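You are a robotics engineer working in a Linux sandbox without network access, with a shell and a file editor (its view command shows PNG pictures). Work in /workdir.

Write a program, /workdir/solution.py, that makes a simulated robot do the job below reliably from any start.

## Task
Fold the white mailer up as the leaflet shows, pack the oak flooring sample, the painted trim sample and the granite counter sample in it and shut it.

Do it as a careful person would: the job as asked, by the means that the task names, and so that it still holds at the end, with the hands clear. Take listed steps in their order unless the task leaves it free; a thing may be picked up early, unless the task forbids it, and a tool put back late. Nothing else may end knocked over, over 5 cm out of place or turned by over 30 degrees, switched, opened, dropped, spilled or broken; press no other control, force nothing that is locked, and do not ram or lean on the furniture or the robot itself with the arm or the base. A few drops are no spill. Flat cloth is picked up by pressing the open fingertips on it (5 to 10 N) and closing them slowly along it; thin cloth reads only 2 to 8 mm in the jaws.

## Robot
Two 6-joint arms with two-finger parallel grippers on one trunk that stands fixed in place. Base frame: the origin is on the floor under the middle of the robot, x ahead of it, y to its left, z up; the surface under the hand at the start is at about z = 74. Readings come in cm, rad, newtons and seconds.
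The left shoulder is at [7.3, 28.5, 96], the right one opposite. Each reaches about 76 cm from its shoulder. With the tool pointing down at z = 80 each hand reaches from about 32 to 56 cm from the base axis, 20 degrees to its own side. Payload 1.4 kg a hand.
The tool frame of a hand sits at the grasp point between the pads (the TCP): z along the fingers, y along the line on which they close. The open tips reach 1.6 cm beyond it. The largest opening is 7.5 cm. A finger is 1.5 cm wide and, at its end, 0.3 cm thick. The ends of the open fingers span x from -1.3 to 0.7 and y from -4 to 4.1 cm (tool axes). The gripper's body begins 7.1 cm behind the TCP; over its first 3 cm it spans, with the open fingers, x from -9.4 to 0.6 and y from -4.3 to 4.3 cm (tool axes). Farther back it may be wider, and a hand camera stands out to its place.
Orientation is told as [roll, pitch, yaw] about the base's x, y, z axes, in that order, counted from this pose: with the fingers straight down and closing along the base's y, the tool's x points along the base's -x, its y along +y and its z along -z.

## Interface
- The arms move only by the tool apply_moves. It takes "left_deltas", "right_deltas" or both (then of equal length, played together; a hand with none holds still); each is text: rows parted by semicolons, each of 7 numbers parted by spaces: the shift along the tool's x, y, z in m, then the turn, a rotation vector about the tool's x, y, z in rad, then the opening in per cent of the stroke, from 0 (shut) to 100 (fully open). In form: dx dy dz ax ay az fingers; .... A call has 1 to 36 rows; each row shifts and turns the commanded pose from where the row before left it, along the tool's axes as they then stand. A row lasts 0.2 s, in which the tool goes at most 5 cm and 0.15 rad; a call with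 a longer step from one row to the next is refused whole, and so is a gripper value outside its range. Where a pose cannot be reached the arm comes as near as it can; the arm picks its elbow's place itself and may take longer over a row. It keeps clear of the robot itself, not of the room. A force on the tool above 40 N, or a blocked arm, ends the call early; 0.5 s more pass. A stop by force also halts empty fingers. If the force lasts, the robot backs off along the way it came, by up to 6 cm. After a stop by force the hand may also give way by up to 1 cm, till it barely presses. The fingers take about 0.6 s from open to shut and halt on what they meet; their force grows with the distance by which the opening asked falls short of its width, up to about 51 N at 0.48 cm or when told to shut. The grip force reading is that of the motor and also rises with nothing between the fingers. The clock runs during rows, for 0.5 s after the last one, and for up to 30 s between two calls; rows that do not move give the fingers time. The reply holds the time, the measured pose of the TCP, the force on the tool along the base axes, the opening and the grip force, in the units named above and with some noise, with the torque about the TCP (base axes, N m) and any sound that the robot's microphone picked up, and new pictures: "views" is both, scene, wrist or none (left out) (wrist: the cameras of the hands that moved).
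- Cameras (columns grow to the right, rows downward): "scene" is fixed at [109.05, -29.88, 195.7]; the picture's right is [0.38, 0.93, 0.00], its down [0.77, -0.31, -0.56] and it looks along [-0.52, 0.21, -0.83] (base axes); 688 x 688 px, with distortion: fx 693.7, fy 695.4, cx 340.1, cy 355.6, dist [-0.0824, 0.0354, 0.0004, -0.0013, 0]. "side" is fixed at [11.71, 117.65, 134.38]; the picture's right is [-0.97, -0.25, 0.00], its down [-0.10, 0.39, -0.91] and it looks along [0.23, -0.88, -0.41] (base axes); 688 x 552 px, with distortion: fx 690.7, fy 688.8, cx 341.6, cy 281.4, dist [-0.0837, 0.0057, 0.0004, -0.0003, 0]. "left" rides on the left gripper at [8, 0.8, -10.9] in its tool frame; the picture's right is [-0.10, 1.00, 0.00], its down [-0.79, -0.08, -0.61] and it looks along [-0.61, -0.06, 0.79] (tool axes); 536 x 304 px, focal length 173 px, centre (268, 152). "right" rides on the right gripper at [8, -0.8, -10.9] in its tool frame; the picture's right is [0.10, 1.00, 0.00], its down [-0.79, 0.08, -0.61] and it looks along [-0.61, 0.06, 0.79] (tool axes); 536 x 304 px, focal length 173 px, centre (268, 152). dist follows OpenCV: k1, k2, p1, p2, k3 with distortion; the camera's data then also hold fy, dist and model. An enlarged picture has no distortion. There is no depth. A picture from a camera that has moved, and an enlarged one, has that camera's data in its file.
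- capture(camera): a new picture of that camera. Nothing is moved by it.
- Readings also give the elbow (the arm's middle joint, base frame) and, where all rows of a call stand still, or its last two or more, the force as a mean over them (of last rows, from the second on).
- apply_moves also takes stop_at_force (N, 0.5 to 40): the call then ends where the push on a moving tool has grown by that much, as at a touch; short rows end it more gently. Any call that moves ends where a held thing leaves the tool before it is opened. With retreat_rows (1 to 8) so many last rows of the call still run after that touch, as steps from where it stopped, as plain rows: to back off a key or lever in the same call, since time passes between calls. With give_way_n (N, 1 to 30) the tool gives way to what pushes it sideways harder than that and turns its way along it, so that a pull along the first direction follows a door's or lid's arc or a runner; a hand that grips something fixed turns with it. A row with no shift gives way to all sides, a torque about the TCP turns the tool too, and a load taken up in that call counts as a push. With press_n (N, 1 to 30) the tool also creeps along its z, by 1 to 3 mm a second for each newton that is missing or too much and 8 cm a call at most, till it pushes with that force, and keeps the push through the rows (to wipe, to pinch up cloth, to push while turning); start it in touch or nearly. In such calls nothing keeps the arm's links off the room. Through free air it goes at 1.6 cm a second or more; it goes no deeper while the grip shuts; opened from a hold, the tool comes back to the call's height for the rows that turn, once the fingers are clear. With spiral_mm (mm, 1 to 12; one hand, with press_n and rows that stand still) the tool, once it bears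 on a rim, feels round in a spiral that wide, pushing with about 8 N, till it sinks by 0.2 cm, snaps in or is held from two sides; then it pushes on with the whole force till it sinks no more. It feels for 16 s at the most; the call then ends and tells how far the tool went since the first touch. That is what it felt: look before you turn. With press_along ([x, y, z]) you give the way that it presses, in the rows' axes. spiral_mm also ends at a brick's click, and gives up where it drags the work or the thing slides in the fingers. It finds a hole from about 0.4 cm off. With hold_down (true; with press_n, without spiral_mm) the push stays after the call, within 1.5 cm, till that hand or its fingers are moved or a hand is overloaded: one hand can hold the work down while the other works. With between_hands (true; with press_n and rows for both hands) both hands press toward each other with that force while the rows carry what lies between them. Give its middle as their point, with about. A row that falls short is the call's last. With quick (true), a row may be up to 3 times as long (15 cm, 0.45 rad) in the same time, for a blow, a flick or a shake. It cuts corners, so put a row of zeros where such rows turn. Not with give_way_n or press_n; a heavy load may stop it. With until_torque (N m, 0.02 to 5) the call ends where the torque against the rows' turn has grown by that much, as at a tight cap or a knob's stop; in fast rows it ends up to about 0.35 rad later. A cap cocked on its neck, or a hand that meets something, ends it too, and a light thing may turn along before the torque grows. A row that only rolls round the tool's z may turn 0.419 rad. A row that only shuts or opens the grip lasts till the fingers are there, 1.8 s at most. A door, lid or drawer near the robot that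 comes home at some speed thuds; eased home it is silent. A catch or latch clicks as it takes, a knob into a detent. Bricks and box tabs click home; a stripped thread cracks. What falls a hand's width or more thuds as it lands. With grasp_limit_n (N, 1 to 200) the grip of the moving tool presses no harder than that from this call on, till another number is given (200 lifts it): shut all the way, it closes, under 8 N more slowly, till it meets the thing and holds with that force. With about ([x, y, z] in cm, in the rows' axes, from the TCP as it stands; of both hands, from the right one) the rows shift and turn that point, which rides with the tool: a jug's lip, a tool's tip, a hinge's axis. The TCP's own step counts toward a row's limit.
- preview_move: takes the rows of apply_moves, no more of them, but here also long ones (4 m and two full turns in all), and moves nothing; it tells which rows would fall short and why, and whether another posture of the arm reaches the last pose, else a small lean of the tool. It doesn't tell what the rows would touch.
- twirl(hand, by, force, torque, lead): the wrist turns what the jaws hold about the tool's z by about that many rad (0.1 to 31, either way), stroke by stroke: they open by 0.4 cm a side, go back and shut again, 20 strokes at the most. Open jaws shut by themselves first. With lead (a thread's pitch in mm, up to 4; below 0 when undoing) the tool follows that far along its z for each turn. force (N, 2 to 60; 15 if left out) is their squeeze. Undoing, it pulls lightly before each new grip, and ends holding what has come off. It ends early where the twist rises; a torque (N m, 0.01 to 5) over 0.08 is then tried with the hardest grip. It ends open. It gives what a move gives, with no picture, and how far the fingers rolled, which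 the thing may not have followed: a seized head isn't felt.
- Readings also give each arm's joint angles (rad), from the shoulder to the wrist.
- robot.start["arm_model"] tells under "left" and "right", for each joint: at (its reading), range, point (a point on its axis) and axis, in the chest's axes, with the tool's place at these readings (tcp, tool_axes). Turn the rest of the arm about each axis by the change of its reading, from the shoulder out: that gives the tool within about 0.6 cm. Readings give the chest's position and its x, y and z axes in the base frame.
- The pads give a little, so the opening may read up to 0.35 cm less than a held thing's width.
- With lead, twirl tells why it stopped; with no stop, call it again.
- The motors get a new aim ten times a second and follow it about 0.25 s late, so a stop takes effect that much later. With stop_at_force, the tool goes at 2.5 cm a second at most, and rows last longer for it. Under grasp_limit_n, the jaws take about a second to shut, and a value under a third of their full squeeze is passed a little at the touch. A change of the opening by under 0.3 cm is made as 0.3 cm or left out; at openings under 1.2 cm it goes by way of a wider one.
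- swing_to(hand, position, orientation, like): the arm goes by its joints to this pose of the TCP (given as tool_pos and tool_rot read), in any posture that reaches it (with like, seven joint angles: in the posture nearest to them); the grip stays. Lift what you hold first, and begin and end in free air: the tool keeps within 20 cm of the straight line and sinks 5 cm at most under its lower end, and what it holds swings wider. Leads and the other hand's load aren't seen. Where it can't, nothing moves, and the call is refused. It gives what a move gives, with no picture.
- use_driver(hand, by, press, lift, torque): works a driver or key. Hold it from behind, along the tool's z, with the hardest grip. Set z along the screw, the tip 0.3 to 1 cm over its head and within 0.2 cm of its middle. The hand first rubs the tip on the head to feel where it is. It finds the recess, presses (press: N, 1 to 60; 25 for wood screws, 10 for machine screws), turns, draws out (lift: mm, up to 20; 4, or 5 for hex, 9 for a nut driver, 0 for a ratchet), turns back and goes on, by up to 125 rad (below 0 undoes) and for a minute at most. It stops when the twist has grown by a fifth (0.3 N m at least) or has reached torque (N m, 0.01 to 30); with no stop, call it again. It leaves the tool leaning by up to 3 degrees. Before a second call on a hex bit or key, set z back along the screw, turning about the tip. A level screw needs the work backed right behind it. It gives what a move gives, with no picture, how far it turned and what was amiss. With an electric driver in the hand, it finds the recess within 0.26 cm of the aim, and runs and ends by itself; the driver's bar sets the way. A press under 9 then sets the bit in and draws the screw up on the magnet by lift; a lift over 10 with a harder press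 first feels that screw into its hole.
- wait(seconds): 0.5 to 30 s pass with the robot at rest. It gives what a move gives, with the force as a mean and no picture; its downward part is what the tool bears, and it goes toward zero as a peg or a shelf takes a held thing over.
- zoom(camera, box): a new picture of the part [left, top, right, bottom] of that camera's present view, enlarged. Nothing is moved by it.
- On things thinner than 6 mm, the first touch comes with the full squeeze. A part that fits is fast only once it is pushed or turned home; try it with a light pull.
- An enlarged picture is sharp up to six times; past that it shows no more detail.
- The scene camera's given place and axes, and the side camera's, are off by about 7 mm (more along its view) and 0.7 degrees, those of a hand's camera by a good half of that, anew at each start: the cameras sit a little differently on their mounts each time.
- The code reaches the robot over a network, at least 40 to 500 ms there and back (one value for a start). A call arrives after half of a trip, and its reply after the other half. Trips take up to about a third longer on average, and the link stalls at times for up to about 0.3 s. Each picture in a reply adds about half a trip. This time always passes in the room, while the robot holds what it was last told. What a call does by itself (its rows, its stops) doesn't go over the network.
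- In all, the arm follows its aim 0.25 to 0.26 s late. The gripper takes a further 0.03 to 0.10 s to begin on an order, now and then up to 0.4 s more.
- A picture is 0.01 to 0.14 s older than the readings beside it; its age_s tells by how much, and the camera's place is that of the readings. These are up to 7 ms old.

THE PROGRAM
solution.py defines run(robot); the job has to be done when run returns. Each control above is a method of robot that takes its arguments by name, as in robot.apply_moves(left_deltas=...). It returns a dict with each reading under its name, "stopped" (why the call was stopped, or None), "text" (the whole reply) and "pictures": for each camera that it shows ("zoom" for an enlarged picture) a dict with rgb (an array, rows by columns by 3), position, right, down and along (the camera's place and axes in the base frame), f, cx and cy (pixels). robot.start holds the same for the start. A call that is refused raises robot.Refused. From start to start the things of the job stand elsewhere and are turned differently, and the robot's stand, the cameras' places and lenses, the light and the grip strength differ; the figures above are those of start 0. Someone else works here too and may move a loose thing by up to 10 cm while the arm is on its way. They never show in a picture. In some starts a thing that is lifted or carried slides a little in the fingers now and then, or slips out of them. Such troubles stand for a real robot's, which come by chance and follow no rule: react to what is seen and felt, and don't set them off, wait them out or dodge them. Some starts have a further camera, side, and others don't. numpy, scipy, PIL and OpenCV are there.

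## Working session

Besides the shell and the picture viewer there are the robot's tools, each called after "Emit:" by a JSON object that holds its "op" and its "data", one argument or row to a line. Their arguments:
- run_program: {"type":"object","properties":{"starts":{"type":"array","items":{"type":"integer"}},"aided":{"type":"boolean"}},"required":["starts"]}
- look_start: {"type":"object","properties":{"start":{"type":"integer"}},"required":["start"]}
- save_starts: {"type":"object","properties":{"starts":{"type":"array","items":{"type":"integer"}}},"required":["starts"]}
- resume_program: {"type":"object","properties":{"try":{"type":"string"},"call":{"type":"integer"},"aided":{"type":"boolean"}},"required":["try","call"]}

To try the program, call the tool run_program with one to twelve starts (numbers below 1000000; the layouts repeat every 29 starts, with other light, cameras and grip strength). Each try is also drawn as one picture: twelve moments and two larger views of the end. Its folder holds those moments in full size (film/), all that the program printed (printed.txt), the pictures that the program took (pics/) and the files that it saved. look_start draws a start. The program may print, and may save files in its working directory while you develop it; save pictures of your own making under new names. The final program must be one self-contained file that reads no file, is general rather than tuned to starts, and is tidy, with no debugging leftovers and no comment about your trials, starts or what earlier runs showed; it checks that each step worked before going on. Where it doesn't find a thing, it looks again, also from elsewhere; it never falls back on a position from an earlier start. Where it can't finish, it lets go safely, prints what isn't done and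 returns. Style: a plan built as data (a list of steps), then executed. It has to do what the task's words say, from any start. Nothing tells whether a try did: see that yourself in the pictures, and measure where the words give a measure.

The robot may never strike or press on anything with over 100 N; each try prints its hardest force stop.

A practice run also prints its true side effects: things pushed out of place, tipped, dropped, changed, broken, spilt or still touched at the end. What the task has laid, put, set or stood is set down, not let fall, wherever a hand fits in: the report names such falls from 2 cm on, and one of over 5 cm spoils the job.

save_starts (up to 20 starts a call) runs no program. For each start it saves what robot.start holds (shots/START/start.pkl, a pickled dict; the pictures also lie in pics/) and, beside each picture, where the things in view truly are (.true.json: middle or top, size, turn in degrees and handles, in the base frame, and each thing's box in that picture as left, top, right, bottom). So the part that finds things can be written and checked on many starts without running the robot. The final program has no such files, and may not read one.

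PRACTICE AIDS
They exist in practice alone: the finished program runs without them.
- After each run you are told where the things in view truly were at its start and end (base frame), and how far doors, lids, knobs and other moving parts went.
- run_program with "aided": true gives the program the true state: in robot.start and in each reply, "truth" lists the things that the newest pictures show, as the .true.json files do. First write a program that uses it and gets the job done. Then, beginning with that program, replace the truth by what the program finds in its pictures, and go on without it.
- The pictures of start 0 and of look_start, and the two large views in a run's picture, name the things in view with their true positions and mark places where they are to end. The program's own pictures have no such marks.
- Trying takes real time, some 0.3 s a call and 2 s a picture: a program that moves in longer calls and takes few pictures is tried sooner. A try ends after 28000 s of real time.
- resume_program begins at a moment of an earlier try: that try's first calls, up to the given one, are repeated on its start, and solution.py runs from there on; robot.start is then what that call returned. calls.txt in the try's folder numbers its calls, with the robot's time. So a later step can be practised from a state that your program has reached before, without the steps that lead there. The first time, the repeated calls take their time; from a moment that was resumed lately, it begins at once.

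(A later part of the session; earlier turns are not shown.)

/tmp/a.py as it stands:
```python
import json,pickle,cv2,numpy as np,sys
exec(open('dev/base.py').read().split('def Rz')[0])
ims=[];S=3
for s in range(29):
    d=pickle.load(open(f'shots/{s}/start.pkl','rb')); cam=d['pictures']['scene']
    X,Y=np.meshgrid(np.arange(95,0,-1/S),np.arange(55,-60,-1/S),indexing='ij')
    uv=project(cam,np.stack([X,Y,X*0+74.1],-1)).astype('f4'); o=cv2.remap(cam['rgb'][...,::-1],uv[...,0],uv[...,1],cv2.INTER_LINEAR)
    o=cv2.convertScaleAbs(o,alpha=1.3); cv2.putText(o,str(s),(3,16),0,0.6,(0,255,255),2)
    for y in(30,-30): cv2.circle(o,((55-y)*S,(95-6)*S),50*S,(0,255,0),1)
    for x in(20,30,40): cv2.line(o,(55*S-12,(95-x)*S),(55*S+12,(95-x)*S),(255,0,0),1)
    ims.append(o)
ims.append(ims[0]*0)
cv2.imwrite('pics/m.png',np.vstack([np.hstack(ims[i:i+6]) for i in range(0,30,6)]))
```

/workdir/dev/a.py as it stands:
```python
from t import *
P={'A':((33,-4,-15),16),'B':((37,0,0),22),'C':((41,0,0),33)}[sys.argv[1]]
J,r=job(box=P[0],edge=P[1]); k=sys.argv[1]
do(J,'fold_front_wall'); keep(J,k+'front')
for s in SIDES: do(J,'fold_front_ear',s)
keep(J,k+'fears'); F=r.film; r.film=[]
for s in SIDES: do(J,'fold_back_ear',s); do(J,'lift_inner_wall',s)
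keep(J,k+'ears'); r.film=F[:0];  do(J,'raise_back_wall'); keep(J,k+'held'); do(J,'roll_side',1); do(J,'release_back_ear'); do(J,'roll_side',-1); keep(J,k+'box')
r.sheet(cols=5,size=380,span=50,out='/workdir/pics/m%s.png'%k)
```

```bash
cd /workdir && ls && ls dev dev/src dev/st && wc -l dev/src/* dev/sim.py dev/t.py dev/a.py
```

```text
dev
geo0.py
pics
rect0.py
runs
shots
solution.py
start0
dev:
A.txt
C.txt
a.py
b.py
base.py
blank.py
calib.py
fithand.py
fitk.py
kin.py
lg.sh
mont.py
rectall.py
rectbase.py
sim.py
src
st
t.py

dev/src:
10_model.py
20_arm.py
30_truth.py
40_hands.py
50_steps.py

dev/st:
Abox.arm
Abox.pk
Aears.arm
Aears.pk
Afears.arm
Afears.pk
Afront.arm
Afront.pk
Aheld.arm
Aheld.pk
Cbox.arm
Cbox.pk
Cears.arm
Cears.pk
Cfears.arm
Cfears.pk
Cfront.arm
Cfront.pk
Cheld.arm
Cheld.pk
back.arm
back.pk
ears.arm
ears.pk
fears.arm
fears.pk
front.arm
front.pk
held.arm
held.pk
slid.arm
slid.pk
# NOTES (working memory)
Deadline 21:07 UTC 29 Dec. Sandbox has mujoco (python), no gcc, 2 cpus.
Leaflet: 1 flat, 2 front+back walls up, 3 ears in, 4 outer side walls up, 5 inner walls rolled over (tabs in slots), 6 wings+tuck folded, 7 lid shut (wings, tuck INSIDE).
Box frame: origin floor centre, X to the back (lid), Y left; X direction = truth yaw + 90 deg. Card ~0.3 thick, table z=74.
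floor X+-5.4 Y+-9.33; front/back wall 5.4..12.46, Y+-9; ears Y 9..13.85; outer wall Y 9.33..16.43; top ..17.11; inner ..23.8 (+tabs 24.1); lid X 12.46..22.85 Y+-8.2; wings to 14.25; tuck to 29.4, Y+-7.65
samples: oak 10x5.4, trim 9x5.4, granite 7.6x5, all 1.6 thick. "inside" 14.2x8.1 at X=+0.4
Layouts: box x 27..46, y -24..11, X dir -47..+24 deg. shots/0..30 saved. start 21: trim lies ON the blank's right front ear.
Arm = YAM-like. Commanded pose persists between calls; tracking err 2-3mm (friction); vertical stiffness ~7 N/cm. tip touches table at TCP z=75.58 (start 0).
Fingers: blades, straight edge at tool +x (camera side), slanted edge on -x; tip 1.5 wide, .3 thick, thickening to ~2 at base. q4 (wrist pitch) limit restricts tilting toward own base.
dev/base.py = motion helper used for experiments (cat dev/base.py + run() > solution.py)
REAL SIM IS SLOW: ~8 s real per sim s + ~4.5 min overhead per run. log to log.txt not print (reply echoes prints). dev/last.sh shows log+montage (pics/m.png)
Friction-lift of flat flap edge w/ fingertip works up to ~20deg w/ 4-8N preload (lateral arm stiffness ~2.7N/cm, deadband .5cm), then slips; crease elastic at <=8deg, k~0.8 Ncm/deg per 10.5cm. Holding with 12N slid at ~9N push.
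Starts in one run_program call run IN PARALLEL (>=4). Reply costs ~1.5k tokens per start. dev/lg.sh RUN shows log; dev/mont.py RUN 'pattern' cols width -> pics/m.png
Friction lift WORKS with open jaws, INNER pad face of outer finger, tool tilt 10deg toward flap, N=7.5N radial + 2.5N tangential, hold hand ~22N (ear to 83deg, inner wall to 68). Outer face of closed fingers slipped at 22deg.
Crease set: 83->40, 68->33, 22->8.5, 6->0.4; peak moment at ~15deg then softens. When a row is 'out of reach' the commanded pose resets (must resync).
Run 009: ear set: 70->33,118->59,154->78,172->92 (1s), 172 held +5s ->103 (CREEP). inner wall 154/top 26 -> 82/10 (inner yields first, top little). Over-bend by pushing with closed tip along arc r=3.6..5 works.
Single-point hold: blank PIVOTS if push line misses the hold point (start 24).
data: runs/009_start3/prev.pkl (previews), runs/009_start10/pics.pkl (hand cam pics), runs/009_*/log.pkl (cmd vs readings)
  108 dev/src/10_model.py
  160 dev/src/20_arm.py
   22 dev/src/30_truth.py
  102 dev/src/40_hands.py
  106 dev/src/50_steps.py
  233 dev/sim.py
   28 dev/t.py
    9 dev/a.py
  768 total
```

```bash
cd /workdir && cat dev/src/10_model.py dev/src/20_arm.py
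```

```text
"""Folds the white mailer, packs the three samples in it and shuts it.

Lengths are in cm, forces in N. The mailer's frame has its origin on the table under the middle
of its floor, X toward the lid and Y to the left. Moves are written for the left side and
mirrored for the right one.
"""
from collections import namedtuple

import cv2
import numpy as np
from scipy.spatial.transform import Rotation

X, Y, Z = np.eye(3)
LEFT, RIGHT = 1, -1
SIDES = (LEFT, RIGHT)
NAME = {LEFT: "left", RIGHT: "right"}
TABLE = 74.0
CARD = 0.3


class Trouble(Exception):
    """A step did not come out as it should."""


def vec(*parts):
    return np.array(parts, float)


def unit(v):
    return v / np.linalg.norm(v)


def cos(degrees):
    return np.cos(np.radians(degrees))


def sin(degrees):
    return np.sin(np.radians(degrees))


def cross(a, b):
    return np.array([a[1] * b[2] - a[2] * b[1], a[2] * b[0] - a[0] * b[2], a[0] * b[1] - a[1] * b[0]])


def rotation(vector):
    return cv2.Rodrigues(np.asarray(vector, float))[0]


def rotvec(matrix):
    return Rotation.from_matrix(matrix).as_rotvec()


def about(axis, degrees):
    return rotation(np.radians(degrees) * axis)


def wrapped(degrees, period=360):
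    return (degrees + period / 2) % period - period / 2


# ---------------------------------------------------------------- the blank

Panel = namedtuple("Panel", "parent hinge axis outline")


def cut_blank():
    """The flat blank's panels, parents first; a positive angle about `axis` folds a panel up."""
    def both_halves(half):
        return half + [(x, -y) for x, y in half[::-1]]

    panels = {
        "floor": (None, (0, 0), Z, both_halves([(-5.4, 9.33), (5.4, 9.33)])),
        "front wall": ("floor", (-5.4, 0), Y, both_halves([(-5.4, 9), (-12.46, 9)])),
        "back wall": ("floor", (5.4, 0), -Y, both_halves([(5.4, 9), (12.46, 9)])),
        "lid": ("back wall", (12.46, 0), -Y, both_halves([(12.46, 8.2), (22.85, 8.2)])),
        "tuck": ("lid", (22.85, 0), -Y,
                 both_halves([(22.85, 7.65), (27.5, 7.65), (28.45, 7.4), (29.15, 6.7), (29.4, 5.75)])),
    }
    ear = [(5.75, 9), (12.2, 9), (12.15, 11.5), (10.7, 13.85), (6.1, 13.85), (5.75, 13.5)]
    wing = [(12.85, 8.2), (22.3, 8.2), (20.2, 14.25), (17.3, 14.2), (15.5, 13), (14, 11.5), (13, 9.5)]
    for side in SIDES:
        own = NAME[side] + " "
        for name, parent, outline in (
                ("front ear", "front wall", [(-x, y) for x, y in ear]),
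                ("back ear", "back wall", ear),
                ("outer wall", "floor", [(-5.55, 9.33), (5.55, 9.33), (5.55, 16.43), (-5.55, 16.43)]),
                ("wall top", own + "outer wall", [(-5.2, 16.43), (5.2, 16.43), (5.2, 17.11), (-5.2, 17.11)]),
                ("inner wall", own + "wall top", [(-5.15, 17.11), (5.15, 17.11), (4.85, 23.8), (-4.85, 23.8)]),
                ("wing", "lid", wing)):
            panels[own + name] = (parent, (0, side * outline[0][1]), side * X, [(x, side * y) for x, y in outline])
    return {name: Panel(parent, vec(*hinge, CARD / 2), axis, np.array([(x, y, CARD / 2) for x, y in outline]))
            for name, (parent, hinge, axis, outline) in panels.items()}


PANELS = cut_blank()
CREASES = [name for name in PANELS if name != "floor"]


def panel_frames(angles):
    """Each panel's rotation and shift from its flat place, given the creases' angles in degrees."""
    frames = {"floor": (np.eye(3), np.zeros(3))}
    for name in CREASES:
        panel = PANELS[name]
        turn, (parent_turn, parent_shift) = about(panel.axis, angles[name]), frames[panel.parent]
        frames[name] = (parent_turn @ turn, parent_turn @ (panel.hinge - turn @ panel.hinge) + parent_shift)
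    return frames


# ---------------------------------------------------------------- the arms

DOWN = np.diag([-1.0, 1.0, -1.0])
FINGERTIP = vec(0, 0, 1.6)
FULL_GAP = 7.5

Key = namedtuple("Key", "position turn gap push pace")
Key.__doc__ = "A TCP pose with the jaws' gap, the force that the fingertips exert and the cm per row on the way there."


class Arm:
    """Kinematics and joint springs of one arm, and what it was last told."""

    UPPER, FORE, KINK, WRIST, TOOL = 26.4, 25.224, 0.2402, 7.41, vec(4.43, 0, 16.61)
    LOW = vec(-2.58, -1.535, 0.035, -1.535, -1.535, -2.059)
    HIGH = vec(2.58, 2.059, 3.054, 1.535, 1.535, 2.059)
    STIFFNESS = vec(7000, 6900, 6300, 1570, 1280, 1120)
    FRICTION = vec(30, 70, 65, 14, 12, 7)

    def __init__(self, side, reply):
        self.side, self.name, self.base = side, NAME[side], vec(6, 30 * side, 96)
        self.offset = np.zeros(6)
        self.trim = np.zeros(6)
        self.lead = np.zeros(6)
        self.read(reply)
        self.take_over(self.gap)
        if np.linalg.norm(rotvec(self.told[1] @ DOWN)) < 0.04:
            self.told = (self.told[0], DOWN)

    def read(self, reply):
        self.reading = (np.array(reply[self.name + "_tool_pos"], float),
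                        Rotation.from_euler("xyz", reply[self.name + "_tool_rot"]).as_matrix() @ DOWN)
        self.joints = self.solve(*self.reading)[0]
        self.gap = reply[self.name + "_gripper_width"]
        self.force = np.array(reply[self.name + "_force"], float)

    def take_over(self, gap):
        """Goes on from where the arm stands."""
        self.told = self.reading
        self.key = Key(*self.pose(), gap, np.zeros(3), 3)
        self.aim = self.joints + self.offset

    def pose(self):
        return self.chain(self.joints + self.offset)[:2]

    def chain(self, q):
        """The TCP's position and turn, and a point on each joint's axis with that axis."""
        out = vec(np.cos(q[0]), np.sin(q[0]), 0)
        across = vec(-out[1], out[0], 0)

        def ray(angle):
            return np.sin(angle) * out + np.cos(angle) * Z

        shoulder = self.base + 2 * out
        elbow = shoulder + self.UPPER * ray(q[1])
        pitch = elbow + self.FORE * ray(q[1] + q[2] - self.KINK)
        link, yaw_axis = ray(q[1:4].sum()), ray(q[1:4].sum() + np.pi / 2)
        wrist = pitch + self.WRIST * link
        z = np.cos(q[4]) * link + np.sin(q[4]) * cross(yaw_axis, link)
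        x = np.cos(q[5]) * yaw_axis + np.sin(q[5]) * cross(z, yaw_axis)
        turn = np.column_stack([x, cross(z, x), z])
        return (wrist + turn @ self.TOOL, turn, np.array([self.base, shoulder, elbow, pitch, wrist, wrist]),
                np.array([Z, across, across, across, yaw_axis, z]))

    def solve(self, position, turn):
        """The joint angles of a pose, and by how many rad they keep off the nearest limit."""
        wrist, z = position - turn @ self.TOOL - self.base, turn[:, 2]
        swing = np.arctan2(wrist[1], wrist[0])
        out = vec(np.cos(swing), np.sin(swing), 0)
        yaw = -np.arcsin(np.clip(z @ vec(-out[1], out[0], 0), -1, 1))
        dip = np.arctan2(z @ out, z[2]) % (2 * np.pi)
        yaw_axis = np.cos(dip) * out - np.sin(dip) * Z
        roll = np.arctan2(turn[:, 0] @ cross(z, yaw_axis), turn[:, 0] @ yaw_axis)
        far, high = wrist @ out - 2 - self.WRIST * np.sin(dip), wrist[2] - self.WRIST * np.cos(dip)
        span = np.hypot(far, high)
        bend = np.arccos(np.clip((span ** 2 - self.UPPER ** 2 - self.FORE ** 2) / (2 * self.UPPER * self.FORE), -1, 1))
        lift = np.arctan2(far, high) - np.arctan2(self.FORE * np.sin(bend), self.UPPER + self.FORE * np.cos(bend))
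        q = vec(swing, lift, bend + self.KINK, dip - lift - bend - self.KINK, yaw, roll)
        return q, min((q - self.LOW).min(), (self.HIGH - q).min(), (self.UPPER + self.FORE - span) / 10)

    def torques(self, q, push):
        position, turn, points, axes = self.chain(q)
        return np.cross(axes, position + turn @ FINGERTIP - points) @ push

    def row(self, key):
        """The row that brings the true hand to the key, allowing for soft joints and their friction."""
        q = self.solve(key.position, key.turn)[0]
        slack = self.FRICTION / self.STIFFNESS
        self.lead = np.clip(self.lead + q - self.aim, -slack, slack)
        order = q - self.offset + self.trim + self.lead + self.torques(q, key.push) / self.STIFFNESS
        position, turn = self.chain(np.clip(order, self.LOW + 0.01, self.HIGH - 0.01))[:2]
        shift, spin = self.told[1].T @ (position - self.told[0]), rotvec(self.told[1].T @ turn)
        shift, spin = (np.round(v * min(1, most / (np.linalg.norm(v) + 1e-9)), 5)
                       for v, most in ((shift / 100, 0.049), (spin, 0.148)))
        self.told = (self.told[0] + self.told[1] @ shift * 100, self.told[1] @ rotation(spin))
        self.key, self.aim = key, q
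        return " ".join("%.5f" % v for v in (*shift, *spin)) + " %.1f" % min(100, 100 * key.gap / FULL_GAP)

    def between(self, keys):
        """One key for each row on straight lines through the keys."""
        rows, last = [], self.key
        for key in keys:
            spin = rotvec(last.turn.T @ key.turn)
            count = int(max(1, *np.ceil([np.linalg.norm(key.position - last.position) / key.pace - 1e-6,
                                         np.linalg.norm(spin) / 0.13, np.linalg.norm(key.push - last.push) / 6,
                                         abs(key.gap - last.gap) / 2.6])))
            for share in np.arange(1, count + 1) / count:
                position, gap, push = (a + (b - a) * share for a, b in (
                    (last.position, key.position), (last.gap, key.gap), (last.push, key.push)))
                rows.append(Key(position, last.turn @ rotation(spin * share), gap, push, key.pace))
            last = key
        return rows

    def swing(self, start, end):
        """Keys from one pose to another by the joints."""
        a, b = self.solve(start.position, start.turn)[0], self.solve(end.position, end.turn)[0]
        coarse = [self.chain(q)[:2] for q in np.linspace(a, b, 9)]
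        count = int(1 + 8 * max(max(np.linalg.norm(p - q) / 4.2, np.linalg.norm(rotvec(r.T @ s)) / 0.125)
                                for (p, r), (q, s) in zip(coarse, coarse[1:])))
        return [Key(*self.chain(a + (b - a) * share)[:2], start.gap + (end.gap - start.gap) * share, end.push, 4.5)
                for share in np.arange(1, count + 1) / count]


class Rig:
    """Plays keys on the two arms."""

    def __init__(self, robot):
        self.robot, self.reply = robot, robot.start
        self.arms = {side: Arm(side, robot.start) for side in SIDES}

    def take(self, reply):
        self.reply = reply
        for arm in self.arms.values():
            arm.read(reply)
        return reply

    def move(self, paths, **options):
        """Plays a list of keys on each of the given sides, together."""
        rows = {side: self.arms[side].between(keys) for side, keys in paths.items()}
        count = max(map(len, rows.values()))
        rows = {side: keys + keys[-1:] * (count - len(keys)) for side, keys in rows.items()}
        for first in range(0, count, 36):
            deltas = {NAME[side] + "_deltas": ";".join(map(self.arms[side].row, keys[first:first + 36]))
                      for side, keys in rows.items()}
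            reply = self.take(self.robot.apply_moves(**deltas, **options))
            short = [side for side in rows if any("out of reach" in name and NAME[side] in name for name in reply)]
            if reply["stopped"] or short:
                for side in rows if reply["stopped"] else short:
                    self.arms[side].take_over(self.arms[side].key.gap)
                raise Trouble(reply["stopped"] or "the %s hand fell short" % NAME[short[0]])

    def settle(self, side):
        """In free air, takes up what the arm lacks to its key."""
        arm = self.arms[side]
        arm.trim = np.clip(arm.trim + 0.8 * (arm.aim - arm.joints - arm.offset), -0.05, 0.05)

    def wait(self, seconds):
        self.take(self.robot.wait(seconds=seconds))
```

```bash
cd /workdir && cat dev/src/30_truth.py dev/src/40_hands.py dev/src/50_steps.py
```

```text
import os
class Eyes:
    """Stand-in for vision: reads the truth."""
    def __init__(self, rig):
        self.rig=rig; self.angle={n:0. for n in CREASES}; self.place=np.zeros(3); self.n=0; self.samples={}; self.note(rig.reply)
    def note(self,r):
        for t in r.get('truth') or []:
            n=t['name']
            if n=='white mailer': self.place=vec(*t['centre'][:2],wrapped(t['yaw']+90)); self.tilt=t.get('tilt')
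            elif 'now' in t and n.startswith('white mailer'): self.angle[n[13:].replace('lid wing','wing').replace('tuck flap','tuck')]=t['now']
            elif 'sample' in n: self.samples[n]=t
    def look(self,tag='',at=(0,0,4),rad=24):
        R=self.rig.robot
        if hasattr(R,'snap'): self.note(self.rig.take(R.wait(.3))); R.snap(tag)
        else:
            name='side' if 'side' in R.start['pictures'] else 'scene'; cam=R.start['pictures'][name]
            P=vec(*self.place[:2],TABLE)+about(Z,self.place[2])@vec(*at)-cam['position']; u,v=vec(P@cam['right'],P@cam['down'])/(P@cam['along'])*cam['f']+[cam['cx'],cam['cy']]; r=rad*cam['f']/np.linalg.norm(P); H,W=cam['rgb'].shape[:2]
            o=self.rig.take(R.zoom(camera=name,box=[int(max(0,u-r)),int(max(0,v-r*H/W)),int(min(W,u+r)),int(min(H,v+r*H/W))])); self.note(o)
            im=o['pictures']['zoom']['rgb'][...,::-1].copy(); cv2.putText(im,'%d %s'%(self.n,tag),(3,22),0,.8,(0,255,255),2); cv2.imwrite('s%02d.png'%self.n,im); self.n+=1
        if tag not in os.environ.get("QUIET","").split(","): log('%d %-12s t%.0f'%(self.n-1,tag,self.rig.reply['t']),np.round(self.place,1),'tilt %.0f'%self.tilt,' '.join('%s=%.0f'%(''.join(w[0] for w in n.split()) if ' ' in n else n,a) for n,a in self.angle.items() if abs(a)>2))


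# ---------------------------------------------------------------- moves in the mailer's frame

def tool(heading=0, lean=0, bank=0):
    """A turn of the left tool: about the vertical, then fingers forward, then fingers toward its right."""
    return about(Z, heading) @ about(Y, -lean) @ about(X, -bank) @ DOWN


def sided(side, name):
    return NAME[side] + " " + name


class Hands:
    """The moves that the steps are made of."""

    def __init__(self, rig, eyes):
        self.rig, self.eyes = rig, eyes

    def frame(self, side, place=None):
        """The matrix and origin that take the mailer's frame, mirrored for the right side, to the base."""
        x, y, heading = self.eyes.place if place is None else place
        return about(Z, heading) @ np.diag([1, side, 1]), vec(x, y, TABLE)

    def key(self, side, at, turn, gap=0, finger=0, push=(0, 0, 0), pace=3, place=None):
        """The key with the fingertips' middle (or the pad of finger +1 or -1) at a point."""
        axes, origin = self.frame(side, place)
        position = origin + axes @ (vec(*at) - turn @ (FINGERTIP + finger * gap / 2 * Y))
        return Key(position, axes @ turn @ np.diag([1, side, 1]), gap, axes @ vec(*push), pace)

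    def tip(self, side, finger=0):
        """Where the fingertips have got to."""
        arm, (axes, origin) = self.rig.arms[side], self.frame(side)
        position, turn = arm.pose()
        return axes.T @ (position + turn @ (FINGERTIP + side * finger * arm.gap / 2 * Y) - origin)

    def move(self, side, *keys, **options):
        self.rig.move({side: keys}, **options)

    def route(self, side, key, height=9):
        """Keys that go up to the height, swing over and come down to the key."""
        arm = self.rig.arms[side]
        start, end = (k._replace(position=vec(*k.position[:2], max(k.position[2], TABLE + height + 1.6)),
                                 push=np.zeros(3), pace=4) for k in (arm.key, key))
        return [arm.key._replace(push=np.zeros(3))] * 2 * bool(arm.key.push.any()) + [start] + arm.swing(start, end) + [key]

    def reach(self, keys, height=9):
        """Brings the hands to keys in free air."""
        paths = {side: self.route(side, key, height) for side, key in keys.items()}
        if len(paths) == 2:
            shifts = [key.position[1] - self.rig.arms[side].key.position[1] for side, key in keys.items()]
            behind = RIGHT if sum(shifts) > 0 else LEFT
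            paths[behind] = [self.rig.arms[behind].key] * int(min(6, abs(sum(shifts)) / 4)) + paths[behind]
        self.rig.move(paths)
        for side in keys:
            self.rig.settle(side)

    def rest_key(self, side):
        return self.key(side, (-4, 25, 13), tool(-30, 15), FULL_GAP)

    def rest(self, *sides):
        self.reach({side: self.rest_key(side) for side in sides})

    def press_keys(self, side, at, turn, force):
        """The keys above a point of the flat card, on it and pressing on it."""
        return (self.key(side, (*at, 2.5), turn), self.key(side, (*at, 0), turn, pace=1.3),
                self.key(side, (*at, CARD), turn, push=-force * Z))

    def lift_edge(self, side, edge, inward, width, turn, finger, hold, gap=5):
        """Presses a pad against a flat flap's edge and takes it up, while the other hand holds the blank."""
        edge = vec(*edge, 0)

        def key(at, **more):
            return self.key(side, at, turn, gap, finger, **more)

        self.reach({side: key(edge - 1.5 * inward + 2.5 * Z), -side: hold[0]})
        self.rig.move({side: [key(edge - 1.5 * inward - 0.2 * Z, pace=1.3), key(edge - 1.5 * inward, push=-4 * Z)],
                       -side: hold[1:]})
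        self.move(side, key(edge, push=-4 * Z, pace=0.8), key(edge, push=4 * inward - 3 * Z),
                  key(edge, push=8 * inward - 2 * Z))
        hinge = self.tip(side, finger) + width * inward
        keys = []
        for angle in (4, 10, 18, 28, 38, 50, 62):
            ray, onward = sin(angle) * Z - cos(angle) * inward, cos(angle) * Z + sin(angle) * inward
            keys.append(key(hinge + width * ray, push=-7 * ray + min(2.2, angle / 5) * onward, pace=0.6))
        top = hinge + width * ray
        self.move(side, *keys, key(top), key(top + 0.5 * inward + 2.5 * Z, pace=1.5))

    def crease(self, side, hinge, flat, normal, radius, turn, start, end, dwell, force, overlap=0):
        """Keys that push a flap round its hinge with the shut fingers, keep it there and let it come back.

        While the flap is too low for the tips to get under it, its edge lies `overlap` up the fingers.
        """
        def key(angle, push, pace=1.4):
            ray, onward = cos(angle) * flat + sin(angle) * normal, cos(angle) * normal - sin(angle) * flat
            at = hinge + radius * ray - 0.6 * onward
            if overlap and turn[:, 2] @ onward < 0:
                at = at + overlap * (ray + turn[:, 2])
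            return self.key(side, at, turn, push=push * onward, pace=pace)

        keys = [key(angle, force) for angle in np.linspace(start, end, 2 + int((end - start) / 20))]
        return keys + keys[-1:] * round(dwell / 0.2) + [key(end - 20, 0), key(end - 40, 0)]


# ---------------------------------------------------------------- the steps

class Job(Hands):
    def slide_to(self, place):
        """Drags the blank by a fingertip on each side wall."""
        turn, at, start = tool(-20, 5, 10), (-2, 13), self.eyes.place.copy()
        places = np.linspace(start, place, 2 + int(np.linalg.norm((place - start) * [1, 1, 0.25]) / 1.2))
        paths = {}
        for side in SIDES:
            keys = [self.key(side, (*at, CARD), turn, push=-8 * Z, pace=2, place=p) for p in places]
            pull = unit(keys[-1].position - keys[0].position + 1e-6)
            paths[side] = [*self.press_keys(side, at, turn, 8), *(k._replace(push=k.push + 3 * pull) for k in keys[1:]),
                           *[self.key(side, (*at, CARD), turn, place=place)] * 2, self.key(side, (*at, 4), turn, place=place)]
        self.reach({side: keys[0] for side, keys in paths.items()})
        self.rig.move({side: keys[1:] for side, keys in paths.items()})
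        self.eyes.look('slid')

    def floor_hold(self, side, at):
        return self.press_keys(side, at, tool(-10, 5, 15), 20)

    def fold_back_ear(self, side):
        self.lift_edge(side, (8.4, 13.85), -Y, 4.85, tool(0, 8, 10), 1, self.floor_hold(-side, (3, 5)))
        self.eyes.look('ear lifted')
        turn, hinge = tool(0, 12, 25), vec(8.4, 9, 0.15)
        self.move(side, self.key(side, hinge + (0, 6, 6), turn), self.key(side, hinge + (0, 6, 1), turn, pace=2),
                  *self.crease(side, hinge, Y, Z, 3.6, turn, 30, 172, 1.6, 2, 1.2), self.key(side, hinge + (0, 0, 8), turn))
        self.eyes.look('ear folded')

    def lift_inner_wall(self, side):
        self.lift_edge(side, (0, 23.8), -Y, 6.9, tool(0, 0, 10), 1, self.floor_hold(-side, (0, 3)))
        self.eyes.look('inner lifted')

    def take_back_ear(self, side, wall, lean, goal):
        """Grips a back ear and gives the keys that hold the back wall at any angle by it."""
        def key(angle, gap, back=0, **more):
            turn = tool(0, lean + angle - wall)
            at = vec(5.4 + 4.5 * cos(angle) - 2.6 * sin(angle), 9, 0.15 + 4.5 * sin(angle) + 2.6 * cos(angle))
            return self.key(side, at - back * turn[:, 2], turn, gap, **more)

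        self.reach({side: key(wall, 5, 4)})
        self.move(side, key(wall, 5, pace=1.5), key(wall, 0), key(wall, 0), grasp_limit_n=50)
        return key, [key(angle, 0, push=-3 * Z, pace=1) for angle in np.linspace(wall, goal, 2 + int((goal - wall) / 7))]

    def raise_back_wall(self):
        hold = self.press_keys(RIGHT, (-1.5, 13.5), tool(-15, 15, 10), 12)
        self.reach({RIGHT: hold[0]})
        self.move(RIGHT, *hold[1:])
        left, stroke = self.take_back_ear(LEFT, 0, 12, 46)
        self.move(LEFT, *stroke)
        self.eyes.look('back half')
        right, stroke = self.take_back_ear(RIGHT, self.eyes.angle["back wall"], 8, 86)
        self.move(LEFT, left(46, 0), left(46, 4), left(46, 4, 6))
        self.rest(LEFT)
        self.move(RIGHT, *stroke, right(86, 0, push=-6 * Z))
        self.eyes.look('back held')

    def fold_front_wall(self):
        hold = self.press_keys(RIGHT, (3.7, 2.5), tool(-45, 25, 18), 20)
        self.lift_edge(LEFT, (-12.46, 5), X, 7.06, tool(-90, 8, -6), -1, hold, FULL_GAP)
        self.eyes.look('front lifted')
        turn, hinge = tool(-90, 30, 0), vec(-5.4, 6.5, 0.15)
        self.move(LEFT, self.key(LEFT, hinge + (-7.7, 0, 8), turn), self.key(LEFT, hinge + (-7.7, 0, 1.5), turn, pace=2),
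                  *self.crease(LEFT, hinge, -X, Z, 5, turn, 35, 168, 4.0, 3, 2), self.key(LEFT, hinge + (0, 0, 10), turn))
        self.eyes.look('front folded')

    def fold_front_ear(self, side):
        wall = self.eyes.angle["front wall"]

        def on_wall(angle, height, gap, **more):
            at = vec(-5.4 - height * cos(angle), 5.5, 0.15 + height * sin(angle))
            return self.key(-side, at, tool(-90, 35, angle - 90), gap, **more)

        turn, hinge = tool(-90, 38, 10), vec(-5.7, 9, 3.8)
        self.reach({-side: on_wall(90, 10, 5), side: self.key(side, hinge + (-2.5, 3.4, 6), turn)})
        self.rig.move({-side: [on_wall(90, 4.8, 5, pace=2), on_wall(90, 4.8, 0), on_wall(90, 4.8, 0), on_wall(84, 4.8, 0, push=-8 * Z)],
                       side: [self.key(side, hinge + (-2.5, 3.4, 0), turn, pace=2)]}, grasp_limit_n=30)
        self.eyes.look('wall held')
        self.move(side, *self.crease(side, hinge, Y, X, 3.4, turn, 0, 155, 2.0, 1.5), self.key(side, hinge + (3, 3, 6), turn))
        self.eyes.look('front ear')
        self.move(-side, on_wall(90, 4.8, 0), on_wall(90, 4.8, 3), on_wall(90, 10, 3))
        self.eyes.look('released')

    def roll_side(self, side):
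        def key(y, z, lean, bank, gap=0, **more):
            return self.key(side, (0.5, y, z), tool(0, lean, bank), gap, -1, **{"pace": 1.2, **more})

        self.reach({side: key(26, 2.5, 10, 50)}, 10)
        keys = [key(26, 0.8, 10, 50), key(21, 0.9, 10, 50)]
        for angle, radius, lean, bank in ((20, 11.8, 12, 50), (40, 11.8, 20, 45), (60, 11.8, 30, 40), (80, 11.8, 40, 35), (100, 11.8, 42, 30)):
            keys.append(key(9.33 + radius * cos(angle), radius * sin(angle), lean, bank))
        self.move(side, *keys)
        self.eyes.look('outer up')
        keys = []
        for angle, bank, gap in ((135, 30, 3), (160, 28, 6), (185, 25, 6), (210, 18, 5.5), (235, 8, 4)):
            keys.append(key(9 + 4.6 * cos(angle), 7.1 + 4.6 * sin(angle), 42, bank, gap))
        self.move(side, *keys)
        self.eyes.look('inner down')
        self.move(side, self.key(side, (0.5, 9, 3.3), tool(0, 42), 2, pace=1), self.key(side, (0.5, 9, 3.3), tool(0, 42), 0), self.key(side, (0.5, 9, 3.3), tool(0, 42), 0), grasp_limit_n=40)
        self.eyes.look('pinched')

    def release_back_ear(self):
        key = self.rig.arms[RIGHT].key._replace(push=np.zeros(3))
        self.move(RIGHT, key, key._replace(gap=2), key._replace(gap=2, position=key.position - 5 * key.turn[:, 2]))
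        self.eyes.look('ear let go')
```

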